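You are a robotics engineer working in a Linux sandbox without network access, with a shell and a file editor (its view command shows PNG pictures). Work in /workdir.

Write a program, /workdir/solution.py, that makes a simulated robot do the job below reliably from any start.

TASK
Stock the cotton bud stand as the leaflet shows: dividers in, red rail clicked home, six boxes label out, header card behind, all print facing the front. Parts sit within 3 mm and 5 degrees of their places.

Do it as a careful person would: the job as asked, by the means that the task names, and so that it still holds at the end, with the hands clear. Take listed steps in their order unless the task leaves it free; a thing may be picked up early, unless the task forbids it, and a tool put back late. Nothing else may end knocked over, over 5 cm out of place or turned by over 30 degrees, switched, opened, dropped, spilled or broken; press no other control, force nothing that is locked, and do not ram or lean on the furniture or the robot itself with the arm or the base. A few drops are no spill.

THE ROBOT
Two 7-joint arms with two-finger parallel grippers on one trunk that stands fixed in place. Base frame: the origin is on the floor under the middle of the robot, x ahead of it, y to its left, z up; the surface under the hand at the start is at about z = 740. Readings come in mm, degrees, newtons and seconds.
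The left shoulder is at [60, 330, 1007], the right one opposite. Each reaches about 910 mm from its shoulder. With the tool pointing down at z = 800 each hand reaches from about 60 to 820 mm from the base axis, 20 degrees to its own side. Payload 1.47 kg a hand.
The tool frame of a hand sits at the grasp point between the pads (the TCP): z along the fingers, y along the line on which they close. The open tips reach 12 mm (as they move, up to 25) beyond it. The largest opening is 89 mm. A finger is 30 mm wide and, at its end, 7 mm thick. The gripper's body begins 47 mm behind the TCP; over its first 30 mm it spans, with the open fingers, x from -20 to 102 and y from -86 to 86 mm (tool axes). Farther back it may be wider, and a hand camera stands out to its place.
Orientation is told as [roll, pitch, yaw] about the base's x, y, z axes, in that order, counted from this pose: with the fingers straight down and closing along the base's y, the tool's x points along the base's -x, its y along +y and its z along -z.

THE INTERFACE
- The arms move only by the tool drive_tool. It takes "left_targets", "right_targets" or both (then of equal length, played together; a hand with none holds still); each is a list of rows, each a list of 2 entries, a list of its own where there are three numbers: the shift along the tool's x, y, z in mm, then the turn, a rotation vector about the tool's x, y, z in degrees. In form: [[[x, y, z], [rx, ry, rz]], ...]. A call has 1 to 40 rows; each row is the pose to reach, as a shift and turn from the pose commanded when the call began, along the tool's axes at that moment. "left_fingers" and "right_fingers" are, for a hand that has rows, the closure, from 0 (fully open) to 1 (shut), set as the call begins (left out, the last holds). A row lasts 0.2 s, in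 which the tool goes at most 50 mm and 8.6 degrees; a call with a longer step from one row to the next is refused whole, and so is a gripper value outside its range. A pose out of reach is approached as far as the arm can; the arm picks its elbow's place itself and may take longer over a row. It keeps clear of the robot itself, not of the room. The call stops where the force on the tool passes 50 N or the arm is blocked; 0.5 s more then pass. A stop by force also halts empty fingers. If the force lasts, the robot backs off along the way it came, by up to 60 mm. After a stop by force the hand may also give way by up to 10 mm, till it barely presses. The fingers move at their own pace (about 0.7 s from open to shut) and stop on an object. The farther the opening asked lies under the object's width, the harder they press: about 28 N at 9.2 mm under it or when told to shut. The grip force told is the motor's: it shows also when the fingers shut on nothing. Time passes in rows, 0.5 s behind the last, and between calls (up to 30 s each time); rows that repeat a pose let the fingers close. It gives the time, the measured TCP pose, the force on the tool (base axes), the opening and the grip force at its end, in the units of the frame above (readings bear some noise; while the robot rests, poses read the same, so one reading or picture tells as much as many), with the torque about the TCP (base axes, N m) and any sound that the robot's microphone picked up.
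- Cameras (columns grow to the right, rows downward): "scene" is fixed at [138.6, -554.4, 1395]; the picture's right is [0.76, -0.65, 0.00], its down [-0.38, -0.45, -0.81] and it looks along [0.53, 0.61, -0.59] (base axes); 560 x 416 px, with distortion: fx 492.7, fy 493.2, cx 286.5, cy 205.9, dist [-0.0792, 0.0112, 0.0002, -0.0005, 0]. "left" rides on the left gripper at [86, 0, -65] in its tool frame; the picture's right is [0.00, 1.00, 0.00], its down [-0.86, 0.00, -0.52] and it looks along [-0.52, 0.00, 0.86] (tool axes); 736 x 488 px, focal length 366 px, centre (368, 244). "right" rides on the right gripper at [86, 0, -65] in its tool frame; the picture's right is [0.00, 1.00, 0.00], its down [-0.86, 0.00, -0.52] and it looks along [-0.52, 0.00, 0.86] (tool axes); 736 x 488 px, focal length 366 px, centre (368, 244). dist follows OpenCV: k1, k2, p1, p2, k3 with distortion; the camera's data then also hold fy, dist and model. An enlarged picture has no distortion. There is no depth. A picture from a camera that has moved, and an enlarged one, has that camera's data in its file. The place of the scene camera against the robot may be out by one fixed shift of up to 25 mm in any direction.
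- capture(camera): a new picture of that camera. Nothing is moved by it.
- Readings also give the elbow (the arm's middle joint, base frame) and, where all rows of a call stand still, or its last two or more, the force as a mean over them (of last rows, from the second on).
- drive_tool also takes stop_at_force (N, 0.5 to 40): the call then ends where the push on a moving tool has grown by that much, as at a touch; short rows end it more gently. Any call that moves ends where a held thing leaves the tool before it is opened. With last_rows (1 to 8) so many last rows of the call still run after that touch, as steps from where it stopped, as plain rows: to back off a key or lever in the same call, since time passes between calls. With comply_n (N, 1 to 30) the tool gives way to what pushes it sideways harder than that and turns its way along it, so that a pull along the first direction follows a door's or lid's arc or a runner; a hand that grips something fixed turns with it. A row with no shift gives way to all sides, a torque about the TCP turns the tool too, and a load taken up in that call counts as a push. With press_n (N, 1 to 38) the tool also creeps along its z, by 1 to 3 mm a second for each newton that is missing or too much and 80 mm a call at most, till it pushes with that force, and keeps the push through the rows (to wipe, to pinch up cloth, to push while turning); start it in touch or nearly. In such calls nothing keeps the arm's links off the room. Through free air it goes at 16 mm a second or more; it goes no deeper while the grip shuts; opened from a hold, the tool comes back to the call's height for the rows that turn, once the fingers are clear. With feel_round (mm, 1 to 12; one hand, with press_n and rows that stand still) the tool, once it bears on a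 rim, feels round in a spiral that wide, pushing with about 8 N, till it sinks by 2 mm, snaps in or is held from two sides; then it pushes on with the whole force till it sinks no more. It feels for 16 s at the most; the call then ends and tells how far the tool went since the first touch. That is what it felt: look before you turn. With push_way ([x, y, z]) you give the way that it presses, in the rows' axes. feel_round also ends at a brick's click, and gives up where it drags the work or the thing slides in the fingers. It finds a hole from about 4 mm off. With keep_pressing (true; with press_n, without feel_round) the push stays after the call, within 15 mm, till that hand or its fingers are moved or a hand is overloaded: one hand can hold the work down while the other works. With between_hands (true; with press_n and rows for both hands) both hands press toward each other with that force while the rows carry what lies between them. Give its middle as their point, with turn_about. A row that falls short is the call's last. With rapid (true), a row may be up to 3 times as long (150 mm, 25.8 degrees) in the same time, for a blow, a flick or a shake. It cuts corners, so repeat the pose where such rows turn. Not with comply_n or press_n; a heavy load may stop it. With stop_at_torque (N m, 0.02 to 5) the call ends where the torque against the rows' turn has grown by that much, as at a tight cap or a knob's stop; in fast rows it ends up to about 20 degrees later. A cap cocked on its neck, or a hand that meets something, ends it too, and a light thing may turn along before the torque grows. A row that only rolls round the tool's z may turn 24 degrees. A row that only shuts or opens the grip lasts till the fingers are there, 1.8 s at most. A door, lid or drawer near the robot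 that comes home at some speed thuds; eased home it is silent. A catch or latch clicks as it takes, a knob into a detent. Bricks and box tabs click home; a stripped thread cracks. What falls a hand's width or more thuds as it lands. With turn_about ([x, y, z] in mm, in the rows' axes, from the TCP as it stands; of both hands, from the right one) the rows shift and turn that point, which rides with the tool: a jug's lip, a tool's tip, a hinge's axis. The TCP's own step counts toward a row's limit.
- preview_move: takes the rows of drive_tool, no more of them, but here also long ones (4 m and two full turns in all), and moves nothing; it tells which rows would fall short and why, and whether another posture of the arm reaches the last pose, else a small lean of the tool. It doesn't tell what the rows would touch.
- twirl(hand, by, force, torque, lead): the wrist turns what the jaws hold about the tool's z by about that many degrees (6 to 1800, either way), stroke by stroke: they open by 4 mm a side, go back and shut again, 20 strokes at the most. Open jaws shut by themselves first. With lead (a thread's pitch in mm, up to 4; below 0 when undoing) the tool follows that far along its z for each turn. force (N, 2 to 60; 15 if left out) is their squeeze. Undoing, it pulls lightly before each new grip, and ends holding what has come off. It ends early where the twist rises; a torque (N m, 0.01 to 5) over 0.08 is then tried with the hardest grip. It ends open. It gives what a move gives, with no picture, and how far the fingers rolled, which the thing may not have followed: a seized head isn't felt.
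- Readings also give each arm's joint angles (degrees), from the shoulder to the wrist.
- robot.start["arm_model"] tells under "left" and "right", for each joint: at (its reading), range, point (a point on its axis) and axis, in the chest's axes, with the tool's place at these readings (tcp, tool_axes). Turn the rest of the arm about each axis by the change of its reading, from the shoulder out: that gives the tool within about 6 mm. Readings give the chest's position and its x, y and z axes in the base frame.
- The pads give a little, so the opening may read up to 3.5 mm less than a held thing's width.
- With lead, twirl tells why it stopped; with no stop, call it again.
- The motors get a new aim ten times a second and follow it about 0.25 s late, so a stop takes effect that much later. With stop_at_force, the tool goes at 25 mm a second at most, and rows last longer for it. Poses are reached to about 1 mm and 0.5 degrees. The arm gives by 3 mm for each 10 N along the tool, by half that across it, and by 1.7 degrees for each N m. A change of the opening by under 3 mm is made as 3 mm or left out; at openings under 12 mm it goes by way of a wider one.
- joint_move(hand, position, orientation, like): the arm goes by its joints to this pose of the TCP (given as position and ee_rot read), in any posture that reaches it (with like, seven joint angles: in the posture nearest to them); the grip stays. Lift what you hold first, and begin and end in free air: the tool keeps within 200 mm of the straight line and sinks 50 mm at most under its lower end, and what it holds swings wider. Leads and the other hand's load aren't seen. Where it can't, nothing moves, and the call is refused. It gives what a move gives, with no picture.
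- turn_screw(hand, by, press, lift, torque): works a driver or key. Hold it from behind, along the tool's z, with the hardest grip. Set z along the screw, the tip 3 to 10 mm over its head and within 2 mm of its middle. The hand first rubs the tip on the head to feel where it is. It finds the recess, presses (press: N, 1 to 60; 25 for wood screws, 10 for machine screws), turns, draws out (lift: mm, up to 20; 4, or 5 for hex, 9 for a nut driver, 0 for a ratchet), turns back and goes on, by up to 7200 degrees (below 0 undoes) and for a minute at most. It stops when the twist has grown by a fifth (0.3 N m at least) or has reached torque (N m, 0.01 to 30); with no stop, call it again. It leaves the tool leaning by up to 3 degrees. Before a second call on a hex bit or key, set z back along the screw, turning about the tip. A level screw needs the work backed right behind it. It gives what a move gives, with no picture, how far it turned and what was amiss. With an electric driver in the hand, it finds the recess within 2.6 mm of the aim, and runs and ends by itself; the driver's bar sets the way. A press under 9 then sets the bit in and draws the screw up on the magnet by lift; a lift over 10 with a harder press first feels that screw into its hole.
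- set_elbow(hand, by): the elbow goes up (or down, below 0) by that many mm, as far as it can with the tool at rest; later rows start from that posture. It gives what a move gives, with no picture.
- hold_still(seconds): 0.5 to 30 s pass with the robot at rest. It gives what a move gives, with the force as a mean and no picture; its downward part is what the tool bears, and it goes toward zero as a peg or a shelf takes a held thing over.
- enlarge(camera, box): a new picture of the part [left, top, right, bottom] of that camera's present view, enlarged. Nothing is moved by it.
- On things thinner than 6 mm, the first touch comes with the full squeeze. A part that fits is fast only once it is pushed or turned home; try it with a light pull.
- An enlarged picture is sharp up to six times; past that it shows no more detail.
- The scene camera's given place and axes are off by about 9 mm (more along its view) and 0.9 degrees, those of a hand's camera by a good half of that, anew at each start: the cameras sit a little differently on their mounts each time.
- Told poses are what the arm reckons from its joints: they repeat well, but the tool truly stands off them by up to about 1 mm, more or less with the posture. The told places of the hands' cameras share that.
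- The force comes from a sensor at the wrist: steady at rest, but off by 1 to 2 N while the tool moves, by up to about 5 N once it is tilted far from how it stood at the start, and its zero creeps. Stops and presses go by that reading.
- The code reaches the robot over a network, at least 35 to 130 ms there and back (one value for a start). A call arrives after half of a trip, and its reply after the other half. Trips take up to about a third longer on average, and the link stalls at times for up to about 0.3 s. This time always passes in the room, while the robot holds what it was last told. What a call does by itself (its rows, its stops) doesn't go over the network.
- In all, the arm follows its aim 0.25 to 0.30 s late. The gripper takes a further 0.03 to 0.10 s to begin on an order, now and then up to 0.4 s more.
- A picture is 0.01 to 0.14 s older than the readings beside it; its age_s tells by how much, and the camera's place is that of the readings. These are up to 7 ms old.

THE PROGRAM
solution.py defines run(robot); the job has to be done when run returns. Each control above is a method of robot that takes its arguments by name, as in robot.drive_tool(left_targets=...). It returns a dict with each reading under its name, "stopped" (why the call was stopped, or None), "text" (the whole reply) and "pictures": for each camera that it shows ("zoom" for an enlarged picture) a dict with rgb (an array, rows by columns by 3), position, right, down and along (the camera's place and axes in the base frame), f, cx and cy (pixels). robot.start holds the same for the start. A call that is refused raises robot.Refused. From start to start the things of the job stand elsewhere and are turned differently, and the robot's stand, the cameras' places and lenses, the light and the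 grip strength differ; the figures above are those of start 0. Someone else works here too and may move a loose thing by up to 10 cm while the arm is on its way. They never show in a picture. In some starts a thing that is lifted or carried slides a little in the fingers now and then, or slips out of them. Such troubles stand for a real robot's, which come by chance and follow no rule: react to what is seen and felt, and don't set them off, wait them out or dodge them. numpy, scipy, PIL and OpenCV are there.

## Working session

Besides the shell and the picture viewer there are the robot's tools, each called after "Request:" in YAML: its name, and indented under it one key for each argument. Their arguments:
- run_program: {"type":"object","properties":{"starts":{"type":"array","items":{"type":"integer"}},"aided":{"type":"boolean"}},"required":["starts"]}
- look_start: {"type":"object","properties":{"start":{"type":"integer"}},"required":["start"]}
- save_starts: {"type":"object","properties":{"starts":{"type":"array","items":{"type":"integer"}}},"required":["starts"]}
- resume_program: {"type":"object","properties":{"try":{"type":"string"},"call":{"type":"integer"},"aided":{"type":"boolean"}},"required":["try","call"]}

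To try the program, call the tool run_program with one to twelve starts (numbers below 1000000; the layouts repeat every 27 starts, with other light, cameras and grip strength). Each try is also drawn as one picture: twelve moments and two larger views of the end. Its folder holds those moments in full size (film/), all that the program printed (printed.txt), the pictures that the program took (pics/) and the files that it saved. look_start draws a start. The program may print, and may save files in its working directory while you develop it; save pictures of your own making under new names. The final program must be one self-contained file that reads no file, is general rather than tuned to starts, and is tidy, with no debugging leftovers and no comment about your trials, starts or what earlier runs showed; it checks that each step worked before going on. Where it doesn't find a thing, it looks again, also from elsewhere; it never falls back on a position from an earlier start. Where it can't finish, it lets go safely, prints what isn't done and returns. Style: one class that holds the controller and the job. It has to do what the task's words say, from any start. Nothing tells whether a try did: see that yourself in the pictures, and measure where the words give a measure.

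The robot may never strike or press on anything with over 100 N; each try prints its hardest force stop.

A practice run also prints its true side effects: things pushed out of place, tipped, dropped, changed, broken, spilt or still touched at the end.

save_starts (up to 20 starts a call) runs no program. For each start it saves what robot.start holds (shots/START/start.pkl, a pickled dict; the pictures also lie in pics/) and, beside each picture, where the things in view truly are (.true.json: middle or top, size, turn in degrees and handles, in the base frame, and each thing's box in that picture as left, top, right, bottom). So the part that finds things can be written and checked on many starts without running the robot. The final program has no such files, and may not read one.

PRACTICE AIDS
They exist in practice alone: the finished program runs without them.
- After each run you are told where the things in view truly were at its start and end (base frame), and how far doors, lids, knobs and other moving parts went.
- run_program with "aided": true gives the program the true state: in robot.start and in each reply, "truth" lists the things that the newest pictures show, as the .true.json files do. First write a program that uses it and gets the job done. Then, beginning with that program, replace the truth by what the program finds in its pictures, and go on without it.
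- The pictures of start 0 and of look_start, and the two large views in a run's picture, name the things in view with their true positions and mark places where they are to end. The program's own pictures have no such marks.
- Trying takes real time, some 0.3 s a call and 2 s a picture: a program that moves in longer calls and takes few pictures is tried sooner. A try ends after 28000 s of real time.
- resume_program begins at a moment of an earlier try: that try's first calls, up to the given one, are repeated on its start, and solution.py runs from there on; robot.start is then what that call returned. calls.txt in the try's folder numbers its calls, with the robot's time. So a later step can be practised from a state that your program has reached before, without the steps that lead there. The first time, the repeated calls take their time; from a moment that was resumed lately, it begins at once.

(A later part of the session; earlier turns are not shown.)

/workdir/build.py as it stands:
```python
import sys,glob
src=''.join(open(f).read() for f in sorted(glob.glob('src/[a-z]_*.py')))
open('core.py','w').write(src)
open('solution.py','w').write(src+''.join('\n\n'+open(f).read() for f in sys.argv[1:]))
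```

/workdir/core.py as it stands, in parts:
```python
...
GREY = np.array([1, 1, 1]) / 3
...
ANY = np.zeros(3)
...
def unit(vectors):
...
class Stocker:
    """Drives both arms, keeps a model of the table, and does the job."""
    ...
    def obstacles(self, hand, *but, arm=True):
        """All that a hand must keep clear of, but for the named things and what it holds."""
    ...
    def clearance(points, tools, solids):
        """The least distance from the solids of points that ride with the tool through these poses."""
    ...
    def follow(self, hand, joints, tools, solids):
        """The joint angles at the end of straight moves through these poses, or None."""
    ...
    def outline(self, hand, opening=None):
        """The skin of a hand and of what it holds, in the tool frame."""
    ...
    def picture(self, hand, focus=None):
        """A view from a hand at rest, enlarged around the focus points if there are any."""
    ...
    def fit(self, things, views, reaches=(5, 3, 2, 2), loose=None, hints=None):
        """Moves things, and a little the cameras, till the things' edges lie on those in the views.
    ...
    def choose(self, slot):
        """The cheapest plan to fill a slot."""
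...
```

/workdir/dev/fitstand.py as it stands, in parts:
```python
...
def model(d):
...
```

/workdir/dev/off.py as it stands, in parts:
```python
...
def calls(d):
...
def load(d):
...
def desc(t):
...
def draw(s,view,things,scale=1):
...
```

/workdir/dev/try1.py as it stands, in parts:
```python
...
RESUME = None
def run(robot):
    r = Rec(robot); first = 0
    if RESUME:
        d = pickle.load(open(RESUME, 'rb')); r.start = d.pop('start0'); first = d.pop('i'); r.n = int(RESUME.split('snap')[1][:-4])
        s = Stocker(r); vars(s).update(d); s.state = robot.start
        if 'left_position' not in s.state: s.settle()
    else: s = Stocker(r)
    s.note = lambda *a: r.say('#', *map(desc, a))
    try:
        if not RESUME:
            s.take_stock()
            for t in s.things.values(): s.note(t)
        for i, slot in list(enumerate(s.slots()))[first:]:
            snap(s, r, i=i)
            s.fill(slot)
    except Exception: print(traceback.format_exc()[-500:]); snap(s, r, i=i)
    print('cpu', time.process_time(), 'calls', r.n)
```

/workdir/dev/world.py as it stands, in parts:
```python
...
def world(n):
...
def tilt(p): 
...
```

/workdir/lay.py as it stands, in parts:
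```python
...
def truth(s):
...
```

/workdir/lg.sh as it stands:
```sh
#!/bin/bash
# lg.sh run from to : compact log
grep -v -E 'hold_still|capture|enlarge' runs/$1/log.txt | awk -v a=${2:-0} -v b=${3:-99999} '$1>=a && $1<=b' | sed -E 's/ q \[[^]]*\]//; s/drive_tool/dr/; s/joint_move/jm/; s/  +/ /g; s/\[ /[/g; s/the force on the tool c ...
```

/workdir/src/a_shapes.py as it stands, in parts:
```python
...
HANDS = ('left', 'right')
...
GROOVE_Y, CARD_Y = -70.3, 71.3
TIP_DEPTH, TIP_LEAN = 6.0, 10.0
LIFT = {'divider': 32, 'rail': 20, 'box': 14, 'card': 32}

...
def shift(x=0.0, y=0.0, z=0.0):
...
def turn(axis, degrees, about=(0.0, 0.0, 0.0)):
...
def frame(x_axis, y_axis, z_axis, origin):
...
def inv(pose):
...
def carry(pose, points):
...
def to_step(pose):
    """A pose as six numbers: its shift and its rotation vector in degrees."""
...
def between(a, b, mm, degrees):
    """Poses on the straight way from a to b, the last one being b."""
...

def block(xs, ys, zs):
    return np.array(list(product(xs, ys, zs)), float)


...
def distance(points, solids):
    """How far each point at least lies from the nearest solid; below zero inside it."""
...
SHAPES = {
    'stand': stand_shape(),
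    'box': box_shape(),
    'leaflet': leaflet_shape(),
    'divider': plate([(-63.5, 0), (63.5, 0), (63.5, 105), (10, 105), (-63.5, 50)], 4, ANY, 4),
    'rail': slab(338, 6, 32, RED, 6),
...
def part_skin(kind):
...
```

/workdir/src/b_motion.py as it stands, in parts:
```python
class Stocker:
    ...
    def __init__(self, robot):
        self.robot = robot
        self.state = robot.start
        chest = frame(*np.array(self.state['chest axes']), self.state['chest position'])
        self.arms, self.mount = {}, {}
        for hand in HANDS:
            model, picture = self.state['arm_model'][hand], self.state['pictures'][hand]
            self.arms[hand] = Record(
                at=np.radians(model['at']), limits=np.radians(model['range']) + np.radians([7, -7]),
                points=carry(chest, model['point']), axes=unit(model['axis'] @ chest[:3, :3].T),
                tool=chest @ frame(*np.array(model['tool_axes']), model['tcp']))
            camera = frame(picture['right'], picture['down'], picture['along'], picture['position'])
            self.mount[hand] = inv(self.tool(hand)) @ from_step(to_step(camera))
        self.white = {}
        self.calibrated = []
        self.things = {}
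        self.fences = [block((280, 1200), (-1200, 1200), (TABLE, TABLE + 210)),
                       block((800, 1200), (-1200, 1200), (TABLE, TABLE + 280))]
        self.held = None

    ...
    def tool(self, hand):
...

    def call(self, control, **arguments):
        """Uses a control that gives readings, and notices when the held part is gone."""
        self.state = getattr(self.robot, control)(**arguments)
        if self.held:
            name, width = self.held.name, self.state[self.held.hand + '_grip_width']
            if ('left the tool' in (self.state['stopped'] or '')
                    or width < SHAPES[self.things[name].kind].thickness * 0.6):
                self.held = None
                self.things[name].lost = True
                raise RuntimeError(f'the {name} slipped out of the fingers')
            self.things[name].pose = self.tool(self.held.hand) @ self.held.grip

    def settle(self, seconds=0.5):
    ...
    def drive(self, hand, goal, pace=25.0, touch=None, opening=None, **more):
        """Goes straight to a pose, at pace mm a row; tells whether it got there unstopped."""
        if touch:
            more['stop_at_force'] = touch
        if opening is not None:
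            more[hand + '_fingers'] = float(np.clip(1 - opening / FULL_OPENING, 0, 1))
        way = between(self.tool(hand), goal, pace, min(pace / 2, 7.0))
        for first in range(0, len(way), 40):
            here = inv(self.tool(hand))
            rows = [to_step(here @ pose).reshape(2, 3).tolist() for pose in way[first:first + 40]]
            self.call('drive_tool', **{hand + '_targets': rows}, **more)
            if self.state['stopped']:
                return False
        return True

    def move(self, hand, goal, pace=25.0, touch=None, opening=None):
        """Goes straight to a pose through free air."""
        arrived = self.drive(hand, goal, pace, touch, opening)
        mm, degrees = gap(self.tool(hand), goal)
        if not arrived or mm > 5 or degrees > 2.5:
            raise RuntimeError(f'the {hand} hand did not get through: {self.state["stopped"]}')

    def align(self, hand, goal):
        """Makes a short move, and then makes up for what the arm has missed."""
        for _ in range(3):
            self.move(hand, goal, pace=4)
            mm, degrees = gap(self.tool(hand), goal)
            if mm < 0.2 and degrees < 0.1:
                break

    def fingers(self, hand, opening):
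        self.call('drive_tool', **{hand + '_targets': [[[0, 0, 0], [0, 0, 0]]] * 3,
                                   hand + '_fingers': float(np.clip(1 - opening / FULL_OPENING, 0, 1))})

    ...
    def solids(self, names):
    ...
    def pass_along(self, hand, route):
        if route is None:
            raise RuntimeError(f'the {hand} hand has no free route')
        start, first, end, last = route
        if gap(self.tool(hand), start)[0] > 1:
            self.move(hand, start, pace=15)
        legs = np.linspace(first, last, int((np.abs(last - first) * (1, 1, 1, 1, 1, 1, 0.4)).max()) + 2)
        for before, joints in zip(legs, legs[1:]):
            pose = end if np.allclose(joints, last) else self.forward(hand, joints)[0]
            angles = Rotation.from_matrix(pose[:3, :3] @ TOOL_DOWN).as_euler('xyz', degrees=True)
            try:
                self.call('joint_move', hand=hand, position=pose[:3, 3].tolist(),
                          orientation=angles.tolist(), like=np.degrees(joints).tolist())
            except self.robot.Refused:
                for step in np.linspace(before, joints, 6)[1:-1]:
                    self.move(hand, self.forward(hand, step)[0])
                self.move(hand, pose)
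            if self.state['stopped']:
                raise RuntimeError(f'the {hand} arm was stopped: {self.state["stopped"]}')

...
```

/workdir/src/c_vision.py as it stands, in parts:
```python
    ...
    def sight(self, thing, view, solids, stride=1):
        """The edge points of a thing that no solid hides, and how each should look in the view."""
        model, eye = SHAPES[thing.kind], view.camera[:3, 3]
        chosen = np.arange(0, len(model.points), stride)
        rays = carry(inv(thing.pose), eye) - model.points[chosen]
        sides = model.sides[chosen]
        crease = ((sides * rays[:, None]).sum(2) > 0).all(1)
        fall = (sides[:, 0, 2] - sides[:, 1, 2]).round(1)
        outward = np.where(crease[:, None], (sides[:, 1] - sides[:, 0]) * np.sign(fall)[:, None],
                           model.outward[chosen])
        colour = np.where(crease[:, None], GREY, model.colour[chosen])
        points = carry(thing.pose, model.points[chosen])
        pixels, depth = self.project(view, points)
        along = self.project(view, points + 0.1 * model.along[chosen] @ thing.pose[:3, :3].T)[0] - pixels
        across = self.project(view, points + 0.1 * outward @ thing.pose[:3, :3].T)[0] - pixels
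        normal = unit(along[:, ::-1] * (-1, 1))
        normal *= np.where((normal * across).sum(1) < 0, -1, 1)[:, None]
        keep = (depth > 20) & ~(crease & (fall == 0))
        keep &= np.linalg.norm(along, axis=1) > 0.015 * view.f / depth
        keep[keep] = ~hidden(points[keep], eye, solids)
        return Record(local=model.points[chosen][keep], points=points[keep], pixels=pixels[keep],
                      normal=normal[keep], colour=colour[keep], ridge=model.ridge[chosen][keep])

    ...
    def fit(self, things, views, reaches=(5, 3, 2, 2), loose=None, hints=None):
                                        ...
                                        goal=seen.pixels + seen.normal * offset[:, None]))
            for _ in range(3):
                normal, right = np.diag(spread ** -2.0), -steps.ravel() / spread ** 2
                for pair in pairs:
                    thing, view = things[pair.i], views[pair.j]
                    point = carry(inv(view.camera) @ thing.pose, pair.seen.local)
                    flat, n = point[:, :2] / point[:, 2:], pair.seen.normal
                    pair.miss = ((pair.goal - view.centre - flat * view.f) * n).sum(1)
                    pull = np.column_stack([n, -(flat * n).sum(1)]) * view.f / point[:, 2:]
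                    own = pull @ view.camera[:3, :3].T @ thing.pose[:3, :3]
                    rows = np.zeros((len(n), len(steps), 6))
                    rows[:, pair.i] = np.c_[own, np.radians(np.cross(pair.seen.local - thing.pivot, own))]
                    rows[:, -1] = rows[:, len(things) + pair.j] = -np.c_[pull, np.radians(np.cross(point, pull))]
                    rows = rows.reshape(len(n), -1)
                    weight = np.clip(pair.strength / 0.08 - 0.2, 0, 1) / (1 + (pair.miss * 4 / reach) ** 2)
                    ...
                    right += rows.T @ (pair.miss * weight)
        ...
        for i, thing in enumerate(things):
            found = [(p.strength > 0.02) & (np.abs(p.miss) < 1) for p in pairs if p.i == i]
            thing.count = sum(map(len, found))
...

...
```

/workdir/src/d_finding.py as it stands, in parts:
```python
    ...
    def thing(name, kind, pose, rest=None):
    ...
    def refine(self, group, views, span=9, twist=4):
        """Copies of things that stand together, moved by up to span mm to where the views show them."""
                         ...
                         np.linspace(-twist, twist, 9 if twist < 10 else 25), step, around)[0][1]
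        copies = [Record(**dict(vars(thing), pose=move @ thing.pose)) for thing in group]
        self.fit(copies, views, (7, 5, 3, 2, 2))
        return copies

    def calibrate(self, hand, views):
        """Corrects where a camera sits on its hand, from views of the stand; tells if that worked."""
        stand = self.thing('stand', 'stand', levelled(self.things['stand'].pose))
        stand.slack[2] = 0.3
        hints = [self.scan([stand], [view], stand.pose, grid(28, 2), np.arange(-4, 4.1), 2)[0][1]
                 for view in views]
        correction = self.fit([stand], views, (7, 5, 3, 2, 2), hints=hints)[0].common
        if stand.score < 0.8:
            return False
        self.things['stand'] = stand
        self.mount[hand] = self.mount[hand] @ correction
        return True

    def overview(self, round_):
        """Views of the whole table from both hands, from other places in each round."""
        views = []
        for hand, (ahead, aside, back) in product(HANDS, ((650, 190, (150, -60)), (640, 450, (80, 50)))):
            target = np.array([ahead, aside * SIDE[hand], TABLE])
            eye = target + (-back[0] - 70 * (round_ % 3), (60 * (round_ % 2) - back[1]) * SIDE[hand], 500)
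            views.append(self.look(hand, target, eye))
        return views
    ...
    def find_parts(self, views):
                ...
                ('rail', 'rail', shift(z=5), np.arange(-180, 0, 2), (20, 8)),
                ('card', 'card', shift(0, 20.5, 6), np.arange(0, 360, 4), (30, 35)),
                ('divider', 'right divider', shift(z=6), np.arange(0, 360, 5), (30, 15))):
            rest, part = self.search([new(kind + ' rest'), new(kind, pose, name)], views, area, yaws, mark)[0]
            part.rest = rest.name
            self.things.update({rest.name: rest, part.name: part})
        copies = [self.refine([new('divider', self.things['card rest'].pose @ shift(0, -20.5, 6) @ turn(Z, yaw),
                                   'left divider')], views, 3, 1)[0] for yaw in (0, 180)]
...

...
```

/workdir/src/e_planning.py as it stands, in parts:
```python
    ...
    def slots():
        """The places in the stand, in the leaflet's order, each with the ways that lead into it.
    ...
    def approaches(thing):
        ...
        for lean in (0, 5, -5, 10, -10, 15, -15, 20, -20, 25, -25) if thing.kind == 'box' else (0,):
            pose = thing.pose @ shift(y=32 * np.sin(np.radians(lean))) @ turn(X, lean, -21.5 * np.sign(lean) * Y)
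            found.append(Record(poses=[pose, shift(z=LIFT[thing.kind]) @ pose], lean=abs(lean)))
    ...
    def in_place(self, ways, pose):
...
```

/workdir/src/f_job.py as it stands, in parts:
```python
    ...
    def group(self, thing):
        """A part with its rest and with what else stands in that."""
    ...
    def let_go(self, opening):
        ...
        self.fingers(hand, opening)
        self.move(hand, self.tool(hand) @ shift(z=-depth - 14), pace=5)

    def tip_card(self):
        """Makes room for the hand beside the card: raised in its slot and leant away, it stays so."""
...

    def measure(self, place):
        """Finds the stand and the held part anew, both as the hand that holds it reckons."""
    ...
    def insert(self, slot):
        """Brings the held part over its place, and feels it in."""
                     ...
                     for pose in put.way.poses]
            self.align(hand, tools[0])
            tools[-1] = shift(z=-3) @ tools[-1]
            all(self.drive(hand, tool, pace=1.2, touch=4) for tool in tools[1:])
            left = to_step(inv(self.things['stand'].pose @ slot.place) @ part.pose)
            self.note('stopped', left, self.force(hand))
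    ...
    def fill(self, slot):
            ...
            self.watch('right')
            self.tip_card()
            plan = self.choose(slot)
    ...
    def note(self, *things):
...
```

```bash
cd /workdir && python - <<'E'
p='src/b_motion.py';s=open(p).read()
s=s.replace("        self.white = {}\n","        self.aimed = {hand: self.tool(hand) for hand in HANDS}\n        self.white = {}\n")
a=s.index("        way = between(self.tool(hand), goal, pace");b=s.index("    def move(")
s=s[:a]+'''        way = between(self.aimed[hand], goal, pace, min(pace / 2, 7.0))
        for first in range(0, len(way), 40):
            poses = way[first:first + 40]
            rows = [to_step(inv(self.aimed[hand]) @ pose).reshape(2, 3).tolist() for pose in poses]
            self.call('drive_tool', {hand: poses[-1]}, **{hand + '_targets': rows}, **more)
            if self.state['stopped']:
                return False
        return True

'''+s[b:]
s=s.replace('''    def call(self, control, **arguments):
        """Uses a control that gives readings, and notices when the held part is gone."""
        self.state = getattr(self.robot, control)(**arguments)
''','''    def call(self, control, goals=None, **arguments):
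        """Uses a control, notes what each hand was last told, and notices when the held part is gone."""
        self.state = getattr(self.robot, control)(**arguments)
        for hand, goal in (goals or {}).items():
            self.aimed[hand] = self.tool(hand) if self.state['stopped'] else goal
''')
s=s.replace("self.call('joint_move', hand=hand,","self.call('joint_move', {hand: pose}, hand=hand,")
a=s.index("    def align(");b=s.index("    def fingers(")
s=s[:a]+'''    def trim(self, hand, goal, point):
        """Makes up for what the arm has missed of a pose, as it shows at a point of the tool frame."""
        for _ in range(4):
            miss = carry(goal, point) - carry(self.tool(hand), point)
            if np.linalg.norm(miss[:2]) < 0.12:
                break
            self.drive(hand, shift(*miss[:2]) @ self.aimed[hand])

'''+s[b:]
open(p,'w').write(s)

p='src/a_shapes.py';s=open(p).read()
s=s.replace("TIP_DEPTH, TIP_LEAN = 6.0, 10.0\n","")
s=s.replace('''def block(xs''','''def upright(pose):
    """The pose of a plate that no longer leans to either face."""
    return pose @ turn(X, -np.degrees(np.arctan2(pose[2, 1], pose[2, 2])))


def block(xs''')
open(p,'w').write(s)

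p='src/e_planning.py';s=open(p).read()
s=s.replace("pose = thing.pose @ shift(y=32","pose = upright(thing.pose) @ shift(y=32")
open(p,'w').write(s)

p='src/d_finding.py';s=open(p).read()
s=s.replace('''        copies = [Record(**dict(vars(thing), pose=move @ thing.pose)) for thing in group]
        self.fit(copies, views, (7, 5, 3, 2, 2))
        return copies
''','''        copies = [Record(**dict(vars(thing), pose=move @ thing.pose)) for thing in group]
        self.fit(copies, views, (7, 5, 3, 2, 2))
        return self.seat(copies, views)

    def seat(self, group, views):
        """Fits once more the parts of a group that stand in a rest, now with their feet in its slots."""
        rests = {thing.name: thing for thing in group}
        parts = [thing for thing in group if thing.rest in rests]
        for part in parts:
            rest = rests[part.rest].pose
            own = inv(rest) @ part.pose
            slot = np.sign(own[1, 3]) * REST_SLOT * (part.rest == 'card rest')
            twist = np.degrees(np.arctan(own[1, 0] / own[0, 0]))
            top = carry(part.pose, SHAPES[part.kind].bodies[0].max(0) * Z)
            part.pose = upright(rest @ shift(own[0, 3], slot, own[2, 3]) @ turn(Z, -twist) @ frame(*own[:3, :3].T, 0 * X))
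            _, aside, high = carry(inv(part.pose), top)
            part.pose = part.pose @ turn(X, -np.degrees(np.arctan2(aside, high)))
            part.slack = part.slack * (1, 0, 1, 1, 1, 0) + (0, 0.2, 0, 0, 0, 0.1)
        if parts:
            self.fit(group, views, (3, 2, 2))
            for part in parts:
                part.slack = part.slack * (1, 0, 1, 1, 1, 0) + (0, 10, 0, 0, 0, 5)
        return group
''')
s=s.replace('''            part.rest = rest.name
            self.things.update''','''            part.rest = rest.name
            self.seat([rest, part], views)
            self.things.update''')
s=s.replace("shift(0, 20.5, 6)","shift(0, REST_SLOT, 6)").replace("shift(0, -20.5, 6)","shift(0, -REST_SLOT, 6)")
open(p,'w').write(s)
p='src/a_shapes.py';s=open(p).read()
s=s.replace("LIFT = {","REST_SLOT = 20.0\nLIFT = {")
open(p,'w').write(s)

p='src/f_job.py';s=open(p).read()
a=s.index("    def tip_card(");b=s.index("    def measure(")
s=s[:a]+'''    def slide_card(self):
        """Uncovers the divider beside the card: the card goes along its slot and up onto the slot's end."""
        card = self.things['card']

        def poses():
            rest = self.things['card rest'].pose
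            slot = rest @ shift(y=carry(inv(rest), card.pose[:3, 3])[1]) @ turn(Z, 180 * (rest[0, 0] < 0))
            start = inv(slot) @ upright(card.pose)
            own = turn(Z, 180 * (start[0, 0] < 0))
            tilted = turn(Y, -np.degrees(np.arctan2(24, 93))) @ shift(100) @ own
            return [slot @ step for step in (shift(z=8) @ start, shift(start[0, 3] - 96, 0, 14) @ tilted,
                                             shift(10, 0, 14) @ tilted, shift(10, 0, 6.8) @ tilted)]

        plan = self.plan('left', 'card', [Record(poses=poses(), lean=0)])
        if plan is None:
            raise RuntimeError('the card is out of reach')
        self.note('plan card', plan.cost, plan.grasp.depth, to_step(plan.grasp.tool))
        self.grab(plan)
        for pose, pace in zip(poses(), (3, 3, 6, 2)):
            self.move('left', pose @ plan.grasp.tool, pace)
        self.let_go(18)
        self.settle()
        card.slack[[2, 4]] = 2
        for copy in self.refine(self.group(card), [self.picture('left')], 4, 2):
            self.note('slid', copy)
            self.things[copy.name].pose = copy.pose

'''+s[b:]
s=s.replace("self.tip_card()","self.slide_card()")
s=s.replace('''            self.align(hand, tools[0])
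            tools[-1] = shift(z=-3) @ tools[-1]
            all(self.drive(hand, tool, pace=1.2, touch=4) for tool in tools[1:])
''','''            self.move(hand, tools[0], pace=4)
            mouth = shift(z=-8) @ tools[0]
            if self.drive(hand, mouth, pace=2, touch=4):
                self.trim(hand, mouth, self.held.grip[:3, 3])
                bias = self.aimed[hand] @ inv(mouth)
                tools[-1] = shift(z=-3) @ tools[-1]
                all(self.drive(hand, bias @ tool, pace=1.2, touch=4) for tool in tools[1:])
''')
s=s.replace("self.move(hand, self.tool(hand) @ shift(z=-depth - 14), pace=5)","self.move(hand, self.aimed[hand] @ shift(z=-depth - 14), pace=5)")
open(p,'w').write(s)
E
python - <<'E'
import sys;sys.path.insert(0,'/workdir')
import os;os.chdir('/workdir')
from lay import truth
import numpy as np
o=[]
for n in range(40):
    T=truth(n);c=[t for t in T if t['name']=='header card'];d=[t for t in T if t['name']=='lane divider' and t['centre'][1]>0];r=[t for t in T if t['name']=='card rest']
    if c and d:
        a=np.radians(c[0]['yaw']);v=np.array([-np.sin(a),np.cos(a)])
        o.append((round(float((np.array(c[0]['centre'][:2])-d[0]['centre'][:2])@v),1),c[0]['tilt'],d[0]['tilt'],r and round(float((np.array(d[0]['centre'][:2])-r[0]['centre'][:2])@v),1)))
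print(o)
E
python build.py dev/rec.py dev/try1.py; cat > t2.py <<'E'
from dev.world import *
for n in range(27):
    s=world(n);S=s.things['stand'].pose;sl=s.slots();o=[]
    card=s.things['card']
    def grab(p): o.append(tilt(p));s.things['card'].pose=p.put.way.poses[-1];raise KeyError
    s.grab=grab
    try: s.slide_card()
    except KeyError: pass
    except RuntimeError: o.append('NONE card')
    p=s.plan('left','divider 1',s.in_place(sl[1].ways,S),12);o.append(tilt(p) if p else 'NONE')
    print(n,o,round(distance(carry(card.pose,part_skin('card')),np.vstack(s.solids([k for k in s.things if 'card' not in k and 'div' not in k]))).min()),flush=True)
E
OMP_NUM_THREADS=1 OPENBLAS_NUM_THREADS=1 python t2.py
```

```text
[(40.8, 1, 0, []), (40.5, 1, 0, []), (41.0, 1, 0, []), (40.5, 1, 0, []), (40.2, 1, 0, []), (41.1, 1, 0, -20.0), (41.2, 1, 0, -20.6), (40.8, 1, 0, -19.4), (40.0, 1, 0, -20.0), (40.0, 1, 0, []), (39.6, 1, 0, []), (41.0, 1, 0, []), (40.0, 1, 0, []), (40.6, 1, 0, -20.4), (41.1, 1, 0, -20.2), (40.1, 1, 0, -20.1), (39.8, 1, 0, []), (39.8, 1, 0, []), (41.0, 1, 0, []), (40.3, 1, 0, []), (41.4, 1, 0, -20.2), (41.0, 1, 0, []), (41.2, 1, 0, []), (40.5, 1, 0, -20.2), (41.1, 1, 0, -20.1), (41.1, 1, 0, -20.0), (40.8, 1, 0, []), (40.9, 1, 0, []), (40.3, 1, 0, -19.6), (40.5, 1, 0, []), (40.2, 1, 0, -20.1), (40.1, 1, 0, []), (41.2, 1, 0, -20.6), (39.8, 1, 0, []), (40.0, 1, 0, []), (40.0, 1, 0, []), (39.6, 1, 0, -19.4), (41.0, 1, 0, []), (40.0, 1, 0, -20.0)]
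0 ['lca c0.4 t0 d26 l0', 'l1 c1.5 t0 d26 l0'] 70
1 ['lca c0.4 t0 d26 l0', 'l1 c1.5 t0 d26 l0'] 100
2 ['lca c0.4 t0 d26 l0', 'l1 c1.7 t0 d26 l0'] 74
3 ['lca c0.4 t0 d26 l0', 'l1 c1.5 t0 d26 l0'] 127
4 ['lca c0.9 t8 d26 l0', 'l1 c1.5 t0 d26 l0'] 102
5 ['lca c0.4 t0 d26 l0', 'l1 c1.5 t0 d26 l0'] 84
6 ['lca c0.4 t0 d26 l0', 'l1 c1.6 t0 d26 l0'] 107
7 ['lca c0.4 t0 d26 l0', 'l1 c1.5 t0 d26 l0'] 46
8 ['lca c0.4 t0 d26 l0', 'l1 c1.5 t0 d26 l0'] 113
9 ['lca c0.9 t8 d26 l0', 'l1 c1.5 t0 d26 l0'] 97
10 ['lca c0.4 t0 d26 l0', 'l1 c2.2 t15 d26 l0'] 80
11 ['lca c0.9 t8 d26 l0', 'l1 c1.5 t0 d26 l0'] 96
12 ['lca c0.4 t0 d26 l0', 'l1 c1.5 t0 d26 l0'] 73
13 ['lca c0.4 t0 d26 l0', 'l1 c1.5 t0 d26 l0'] 17
14 ['lca c0.8 t0 d26 l0', 'l1 c1.5 t0 d26 l0'] 83
15 ['lca c0.4 t0 d26 l0', 'l1 c1.6 t0 d26 l0'] 92
16 ['lca c0.4 t0 d26 l0', 'l1 c1.5 t0 d26 l0'] 69
17 ['lca c0.4 t0 d26 l0', 'l1 c1.5 t0 d26 l0'] 58
18 ['lca c0.4 t0 d26 l0', 'l1 c1.5 t0 d26 l0'] 115
19 ['lca c0.4 t0 d26 l0', 'l1 c1.5 t0 d26 l0'] 87
20 ['lca c0.4 t0 d26 l0', 'l1 c1.5 t0 d26 l0'] 82
21 ['lca c0.4 t0 d26 l0', 'l1 c1.5 t0 d26 l0'] 73
22 ['lca c0.9 t8 d26 l0', 'l1 c1.5 t0 d26 l0'] 79
23 ['lca c1.3 t15 d26 l0', 'l1 c1.5 t0 d26 l0'] 99
24 ['lca c0.4 t0 d26 l0', 'l1 c1.5 t0 d26 l0'] 100
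25 ['lca c0.4 t0 d26 l0', 'l1 c1.5 t0 d26 l0'] 62
26 ['lca c0.4 t0 d26 l0', 'l1 c1.5 t0 d26 l0'] 27
```

```bash
cd /workdir && ls runs/013_start0/*.pkl && sed -i "s/        if 'left_position' not in s.state: s.settle()/        s.settle(); r.n -= 0; s.aimed = {h: s.tool(h) for h in HANDS}/" dev/try1.py && cat > res.sh <<'E'
#!/bin/bash
# res.sh run call [tail]: build with resume from snapshot
sed "s#^RESUME = None#RESUME = '/workdir/runs/$1/snap$2.pkl'#" ${3:-dev/try1.py} > /tmp/tail.py; python build.py dev/rec.py /tmp/tail.py
E
chmod +x res.sh; ./res.sh 013_start0 70; sed -n '68,72p' runs/013_start0/calls.txt | cut -c1-150
```

```text
runs/013_start0/calls.pkl
runs/013_start0/snap46.pkl
runs/013_start0/snap70.pkl
runs/013_start0/snap93.pkl
68 145.8 s drive_tool
69 147.5 s drive_tool
70 150.1 s drive_tool
71 165.6 s drive_tool
72 167.7 s joint_move
```

Request:
resume_program:
  try: "013_start0"
  call: 70
  aided: true

```text
start 0: the program ran to its end; ended at 180 s after 11 calls; force stops 0; side effects: none; picture: runs/016_start0/film.png
truly, at the start (base frame, mm): cotton bud stand middle [636.0, 111.0, 780.0], turned -93.0 degrees; lane divider middle [631.0, 505.0, 798.0], turned -17.0 degrees; lane divider middle [619.0, -329.0, 798.0], turned -3.0 degrees; header card middle [643.0, 544.0, 841.0], turned -17.0 degrees; new bud box middle [482.0, 357.0, 778.0], turned -167.0 degrees; new bud box middle [593.0, 369.0, 778.0], turned 103.0 degrees; new bud box middle [668.0, 378.0, 778.0], turned -84.0 degrees; new bud box middle [518.0, -187.0, 778.0], turned -27.0 degrees; new bud box middle [630.0, -175.0, 778.0], turned 98.0 degrees; new bud box middle [814.0, -159.0, 778.0], turned -120.0 degrees; price rail middle [463.0, 114.0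, 761.0], turned -82.0 degrees; rail rest middle [463.0, 114.0, 747.0], turned -82.0 degrees
truly, at the end (base frame, mm): cotton bud stand middle [636.0, 111.0, 780.0], turned -93.0 degrees; lane divider middle [631.0, 505.0, 798.0], turned -17.0 degrees; lane divider middle [632.0, 53.0, 799.0], turned -3.0 degrees; header card middle [643.0, 544.0, 841.0], turned -17.0 degrees; new bud box middle [482.0, 357.0, 778.0], turned -167.0 degrees; new bud box middle [593.0, 369.0, 778.0], turned 103.0 degrees; new bud box middle [668.0, 378.0, 778.0], turned -84.0 degrees; new bud box middle [518.0, -187.0, 778.0], turned -27.0 degrees; new bud box middle [630.0, -175.0, 778.0], turned 98.0 degrees; new bud box middle [814.0, -159.0, 778.0], turned -120.0 degrees; price rail middle [463.0, 114.0, 761.0], turned -82.0 degrees; card rest middle [637.0, 524.0, 755.0], turned -17.0 degrees; small cream carton middle [500.0, 780.0, 785.0], turned -177.0 degrees; large wash carton middle [400.0, 778.0, 807.0], turned -96.0 degrees; divider rest middle [619.0, -328.0, 755.0], turned -3.0 degrees; rail rest middle [463.0, 114.0, 747.0], turned -82.0 degrees
Traceback (most recent call last):
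  File "solution.py", line 1288, in run
    s.fill(slot)
    ~~~~~~^^^^^^
  File "solution.py", line 1224, in fill
    self.slide_card()
    ~~~~~~~~~~~~~~~^^
  File "solution.py", line 1135, in slide_card
    self.grab(plan)
    ~~~~~~~~~^^^^^^
  File "solution.py", line 1093, in grab
    raise RuntimeError(f'the {thing.name} is not where it was')
RuntimeError: the card is not where it was

cpu 12.967659398 calls 81
```

```bash
cd /workdir; d=$(ls runs | tail -1); echo $d; ./lg.sh $d | grep -v ' jm ' | grep -E '#|TOUCH|stop|lick|hud'
```

```text
016_start0
75 # plan card 0.42 26 [0.07 0. 188.61 180. 0. 0. ]
81 # close look [card [642.3 542.8 745.6] [0.5 -0. -17.3] s=0.56 n=82] [card rest [636.7 522.7 739.8] [0. -0. -17.2] s=0.91 n=50] [left divider [629.3 504.9 745.6] [0.3 0. -17.3] s=0.84 n=101]
```

```bash
cd /workdir && cat >> dev/off.py <<'E'
def restore(d,snapfile,base=None):
    """a Stocker as in a snapshot, and the calls by their number"""
    C=calls('runs/'+d);D=pickle.load(open('runs/'+snapfile,'rb'));s=Stocker(Record(start=D.pop('start0'),Refused=ValueError));vars(s).update(D)
    first=int(open(f'runs/{d}/log.txt').readline().split()[0])
    L=[l for l in open(f'runs/{d}/log.txt') if l.split()[0].isdigit() and l.split()[1]!='#']
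    return s,{int(l.split()[0]):c for l,c in zip(L,C[1:])}
def view_at(s,K,n):
    name,kw,r=K[n];m=n
    while K[m][0] in('capture','enlarge'): m-=1
    s.state=K[m][2];start=s.robot.start
    s.robot=Record(start=start,capture=lambda **k:r,enlarge=lambda **k:r,Refused=ValueError)
    return s.picture(kw['camera'],None if name=='capture' else np.eye(3))
E
cat > t2.py <<'E'
from dev.off import *
s,K=restore('016_start0','016_start0/snap81.pkl');v=view_at(s,K,81)
g=s.refine(s.group(s.things['card']),[v]);[print(desc(t)) for t in g]
im=draw(s,v,g,3);raw=cv2.resize(K[81][2]['pictures']['left']['rgb'][:,:,::-1],None,fx=3,fy=3,interpolation=cv2.INTER_CUBIC)
cv2.imwrite('o.png',np.hstack([raw[:,850:1350],im[:,850:1350]])[:1200])
E
python t2.py
```

```text
card [642.3 542.8 745.6] [  0.5  -0.  -17.3] s=0.56 n=82
card rest [636.7 522.7 739.8] [  0.   -0.  -17.2] s=0.91 n=50
left divider [629.3 504.9 745.6] [  0.3   0.  -17.3] s=0.84 n=101
```

View /workdir/o.png

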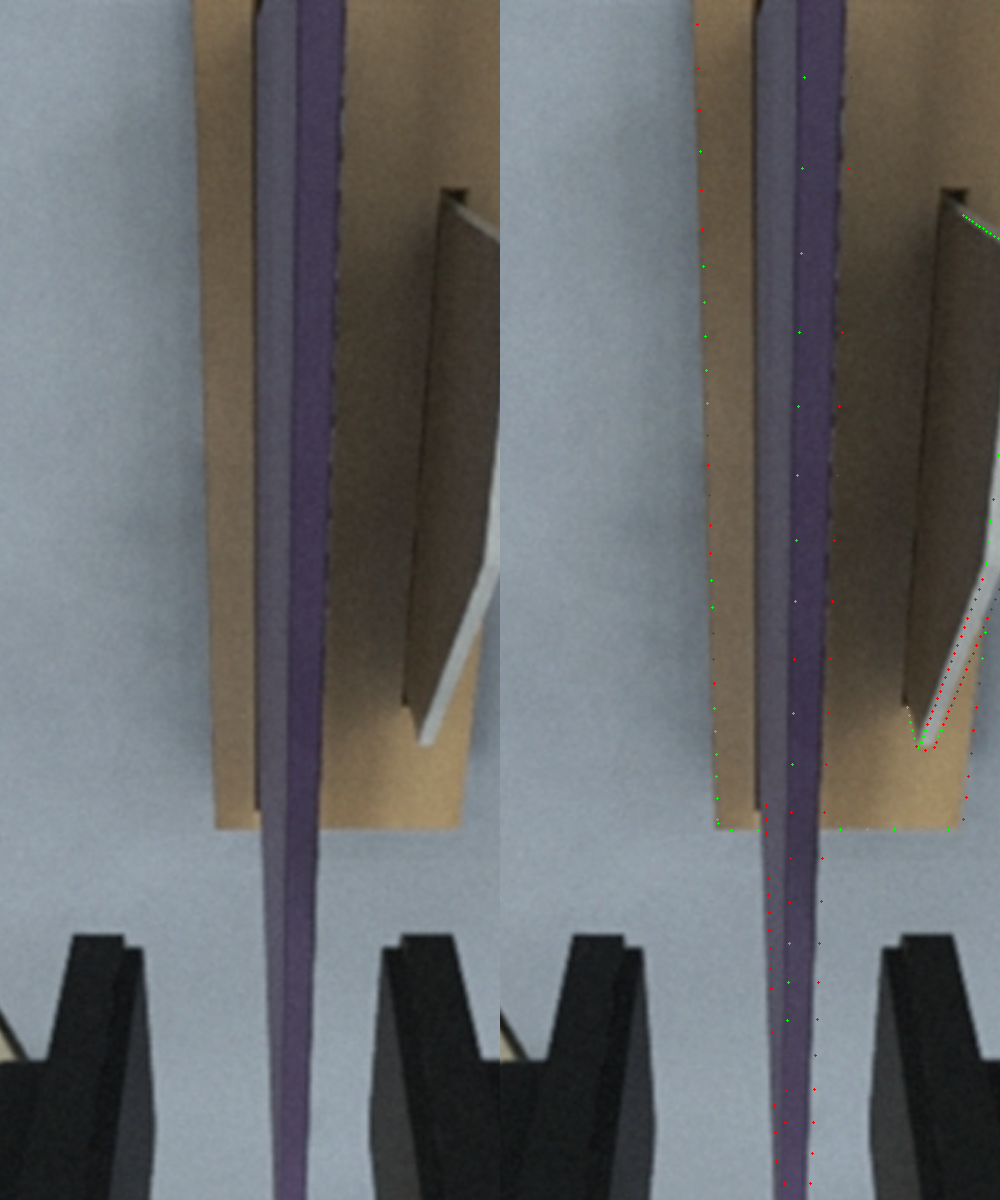

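```bash
cd /workdir && python - <<'E'
p='src/c_vision.py';s=open(p).read()
s=s.replace("colour = np.where(crease[:, None], GREY, model.colour[chosen])","colour = np.where(crease[:, None], ANY if thing.kind == 'card' else GREY, model.colour[chosen])")
s=s.replace("""                    pull = np.column_stack([n, -(flat""","""                    pair.leeway = np.maximum(0.45 * view.f / point[:, 2], 1)
                    pull = np.column_stack([n, -(flat""")
s=s.replace("(np.abs(p.miss) < 1) for","(np.abs(p.miss) < p.leeway) for")
open(p,'w').write(s)
E
python build.py; python t2.py;  ./res.sh 013_start0 70
```

```text
card [642.7 542.7 745.8] [  0.5  -0.  -17.3] s=0.80 n=82
card rest [636.8 522.7 739.8] [  0.   -0.  -17.2] s=0.91 n=50
left divider [629.3 504.9 745.6] [  0.3   0.  -17.3] s=0.84 n=101
```

Request:
resume_program:
  try: "013_start0"
  call: 70
  aided: true

```text
start 0: the program ran to its end; ended at 209 s after 25 calls; force stops 0; side effects: none; picture: runs/017_start0/film.png
truly, at the start (base frame, mm): cotton bud stand middle [636.0, 111.0, 780.0], turned -93.0 degrees; lane divider middle [631.0, 505.0, 798.0], turned -17.0 degrees; lane divider middle [619.0, -329.0, 798.0], turned -3.0 degrees; header card middle [643.0, 544.0, 841.0], turned -17.0 degrees; new bud box middle [482.0, 357.0, 778.0], turned -167.0 degrees; new bud box middle [593.0, 369.0, 778.0], turned 103.0 degrees; new bud box middle [668.0, 378.0, 778.0], turned -84.0 degrees; new bud box middle [518.0, -187.0, 778.0], turned -27.0 degrees; new bud box middle [630.0, -175.0, 778.0], turned 98.0 degrees; new bud box middle [814.0, -159.0, 778.0], turned -120.0 degrees; price rail middle [463.0, 114.0, 761.0], turned -82.0 degrees; rail rest middle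 [463.0, 114.0, 747.0], turned -82.0 degrees
truly, at the end (base frame, mm): cotton bud stand middle [636.0, 111.0, 780.0], turned -93.0 degrees; lane divider middle [631.0, 504.0, 798.0], turned -17.0 degrees; lane divider middle [632.0, 53.0, 799.0], turned -3.0 degrees; header card middle [723.0, 519.0, 863.0], turned -17.0 degrees; new bud box middle [482.0, 357.0, 778.0], turned -167.0 degrees; new bud box middle [593.0, 369.0, 778.0], turned 103.0 degrees; new bud box middle [668.0, 378.0, 778.0], turned -84.0 degrees; new bud box middle [518.0, -187.0, 778.0], turned -27.0 degrees; new bud box middle [630.0, -175.0, 778.0], turned 98.0 degrees; new bud box middle [814.0, -159.0, 778.0], turned -120.0 degrees; price rail middle [463.0, 114.0, 761.0], turned -82.0 degrees; divider rest middle [619.0, -328.0, 755.0], turned -3.0 degrees; rail rest middle [463.0, 114.0, 747.0], turned -82.0 degrees; almond tester middle [520.0, -435.0, 792.0], turned -10.0 degrees; wild fig tester middle [605.0, -425.0, 792.0], turned -78.0 degrees
~^^^^^^
  File "solution.py", line 1231, in fill
    take = self.grab(plan)
  File "solution.py", line 1089, in grab
    self.travel(hand, plan.take.tools[0], plan.take.posture)
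    ~~~~~~~~~~~^^^^^^^^^^^^^^^^^^^^^^^^^^^^^^^^^^^^^^^^^^^^^
  File "solution.py", line 551, in travel
    self.pass_along(hand, route)
    ~~~~~~~~~~~~~~~^^^^^^^^^^^^^
  File "solution.py", line 557, in pass_along
    raise RuntimeError(f'the {hand} hand has no free route')
RuntimeError: the left hand has no free route

cpu 15.017283925 calls 95
```

```bash
cd /workdir; d=$(ls runs | tail -1); echo $d; ./lg.sh $d | grep -v ' jm ' | grep -E '#|TOUCH|stop|lick|hud'
```

```text
017_start0
75 # plan card 0.42 26 [0.07 0. 188.61 180. 0. 0. ]
81 # close look [card [642.7 542.6 745.8] [0.4 -0. -17.3] s=0.83 n=82] [card rest [637.3 522.5 739.9] [0. -0. -17.2] s=0.91 n=50] [left divider [629.6 504.7 745.6] [0.3 0. -17.3] s=0.86 n=101]
92 # slid [card [746.9 508.8 772.3] [-0.6 -15.7 -17.2] s=0.93 n=63]
92 # slid [card rest [636.3 522.3 739.8] [0. -0. -17.2] s=0.89 n=71]
92 # slid [left divider [625.3 504.7 745.6] [-0. 0. -17.2] s=0.73 n=46]
92 # plan left divider left 1.51 26 [-47.58 0. 60.11 180. 0. 0. ]
```

```bash
cd /workdir && ./lg.sh 017_start0 88; cat > t2.py <<'E'
from dev.off import *
s,K=restore('017_start0','017_start0/snap95.pkl');s.state=K[95][2]
p=s.choose(s.slots()[1]);g=p.take.tools[0];print(g,p.take.opening)
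pts,sol=s.outline('left'),s.obstacles('left');print(s.clearance(pts,[g],sol))
toward = unit((s.arms['left'].points[0] - g[:3, 3]) * (1, 1, 0))
for up,back in product((0,30,60,100,150),(0,30,70,140,220)):
    via=shift(*(up*Z+back*toward))@g
    print(up,back,round(s.clearance(pts,[via],sol)),round(s.clearance(pts,between(g,via,10,5),sol),1),s.follow('left',p.take.posture,[g,via],sol) is not None,end=' | ')
print(np.degrees(p.take.posture))
E
python t2.py
```

```text
88 dr left t 197.2 [701.0, 524.9, 954.0] [0.1, 14.6, 162.7] F [0.0, 0.0, 0.2] w 4.1 25.8 
89 dr left t 198.7 [701.0, 524.9, 954.1] [0.1, 14.6, 162.7] F [0.0, -0.2, 0.5] w 18.0 0.1 
90 dr left t 201.2 [690.9, 528.1, 993.5] [0.1, 14.6, 162.7] F [-0.1, -0.4, 0.2] w 18.0 0.0 
92 # slid [card [746.9 508.8 772.3] [-0.6 -15.7 -17.2] s=0.93 n=63]
92 # slid [card rest [636.3 522.3 739.8] [0. -0. -17.2] s=0.89 n=71]
92 # slid [left divider [625.3 504.7 745.6] [-0. 0. -17.2] s=0.73 n=46]
92 # plan left divider left 1.51 26 [-47.58 0. 60.11 180. 0. 0. ]
93 dr left t 205.2 [690.9, 527.9, 993.1] [0.1, 14.6, 162.7] F [-0.1, -0.3, 0.3] w 24.1 0.1 
94 dr left t 206.8 [691.0, 528.0, 1022.8] [0.1, 14.5, 162.7] F [0.1, -0.1, 0.4] w 24.1 0.1 
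95 jm left t 208.7 [399.5, 329.9, 1160.1] [0.1, 0.4, -180.0] F [-0.2, 0.1, 0.0] w 24.1 0.0 
[[  0.96  -0.3   -0.   579.88]
 [ -0.3   -0.96   0.   518.79]
 [ -0.    -0.    -1.   853.7 ]
 [  0.     0.     0.     1.  ]] 24
6.4434814
0 0 6 6.4 True | 0 30 8 0.2 True | 0 70 30 0.2 True | 0 140 50 0.2 True | 0 220 50 0.2 True | 30 0 1 0.6 True | 30 30 15 1.0 True | 30 70 38 2.9 True | 30 140 50 2.4 True | 30 220 50 1.1 True | 60 0 9 0.6 True | 60 30 19 3.0 True | 60 70 44 0.1 True | 60 140 50 2.9 True | 60 220 50 2.4 True | 100 0 14 0.6 True | 100 30 32 3.2 True | 100 70 50 1.7 True | 100 140 50 1.6 True | 100 220 50 2.9 True | 150 0 48 0.6 True | 150 30 50 4.8 True | 150 70 50 2.7 True | 150 140 50 0.1 True | 150 220 50 2.1 True | [-19.96  22.93   0.   106.15  -0.    50.92 -37.22]
```

```bash
cd /workdir && cat > t2.py <<'E'
from dev.off import *
s,K=restore('017_start0','017_start0/snap95.pkl');s.state=K[95][2]
p=s.choose(s.slots()[1]);g=p.take.tools[0]
pts=s.outline('left')
toward = unit((s.arms['left'].points[0] - g[:3, 3]) * (1, 1, 0))
for back in (0,5,10,15,20,25,30):
    via=shift(*(back*toward))@g
    for n in s.things:
        d=distance(carry(via,pts),s.solids([n])[0])
        if d.min()<10: print(back,n,d.min().round(1),pts[d.argmin()].round(),carry(inv(s.things[n].pose)@via,pts[d.argmin()]).round())
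E
python t2.py
```

```text
0 card 6.4 [ 22. -33. -47.] [-100.   -8.  162.]
0 left divider 10.0 [ 15. -12.  25.] [-33.  12.  83.]
5 card 5.2 [ 20. -52. -75.] [-99.   7. 191.]
10 card 2.2 [ 31. -52. -73.] [-93.   4. 187.]
15 card -0.9 [ 31. -52. -73.] [-96.   1. 188.]
20 card 0.2 [ 31. -52. -73.] [-100.   -2.  189.]
25 card 4.1 [ 31. -52. -73.] [-104.   -5.  190.]
30 card 7.9 [ 31. -52. -73.] [-108.   -8.  191.]
```

```bash
cd /workdir && grep -n "skin\|clearance\|obstacles\|outline(" src/*.py | grep -v "^src/a_shapes.py:.*def " | cut -c1-170
```

```text
src/a_shapes.py:262:    """The hand's solids and the points of its skin in the tool frame, fingers first."""
src/a_shapes.py:280:                  skin=np.vstack([skin(part, 8) for part in fingers] + [skin(part, 16) for part in body]))
src/a_shapes.py:285:    return skin(SHAPES[kind].bodies[0], 10)
src/a_shapes.py:292:    middle = part_skin(kind).mean(0) * (1, 0, 1)
src/b_motion.py:147:    def obstacles(self, hand, *but, arm=True):
src/b_motion.py:162:    def clearance(points, tools, solids):
src/b_motion.py:191:    def outline(self, hand, opening=None):
src/b_motion.py:192:        """The skin of a hand and of what it holds, in the tool frame."""
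src/b_motion.py:193:        points = gripper(self.opening(hand) if opening is None else opening).skin
src/b_motion.py:195:            return np.vstack([points, carry(self.held.grip, part_skin(self.things[self.held.name].kind))])
src/b_motion.py:200:        points, solids = self.outline(hand), self.obstacles(hand)
src/b_motion.py:210:            if self.clearance(points, [via], solids) < 24:
src/b_motion.py:212:            least = min(self.clearance(points, [pose], solids) - 1.5, 8)
src/b_motion.py:213:            if self.clearance(points, between(pose, via, 10, 5), solids) < least:
src/b_motion.py:225:                    if self.clearance(points, [tool], solids) < 20 or not self.arm_clear(hand, joints, solids):
src/b_motion.py:268:        solids, points, options = self.obstacles(hand), self.outline(hand), []
src/b_motion.py:277:            if self.stretch(hand, pose) < WRIST_REACH - 10 and self.clearance(points, [pose], solids) > 35:
src/e_planning.py:57:            if cost >= budget or self.clearance(gripper(int(SHAPES[thing.kind].thickness) + 10).skin, [tool], solids) < room:
src/e_planning.py:61:                points = gripper(opening).skin
src/e_planning.py:64:                if (self.clearance(points, entry[:1], own) >= 4 and self.clearance(points, entry[:1], solids) >= room
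src/e_planning.py:65:                        and self.clearance(points, entry + [before, lifted], solids) >= room):
src/e_planning.py:75:            if cost >= budget or self.clearance(gripper(width).skin, tools[::-1], solids) < room + 0.5:
src/e_planning.py:81:                if self.clearance(gripper(opening).skin, between(away, tools[-1], 12, 5), solids) >= room - 0.5:
src/e_planning.py:88:        options, solids = grasps(thing.kind), self.obstacles(hand, name, arm=False)
src/f_job.py:22:        take = self.plan_take(hand, thing, plan.grasp, self.obstacles(hand, thing.name), room=1.5)
src/f_job.py:105:            solids = self.obstacles(hand, part.name, arm=False)
```

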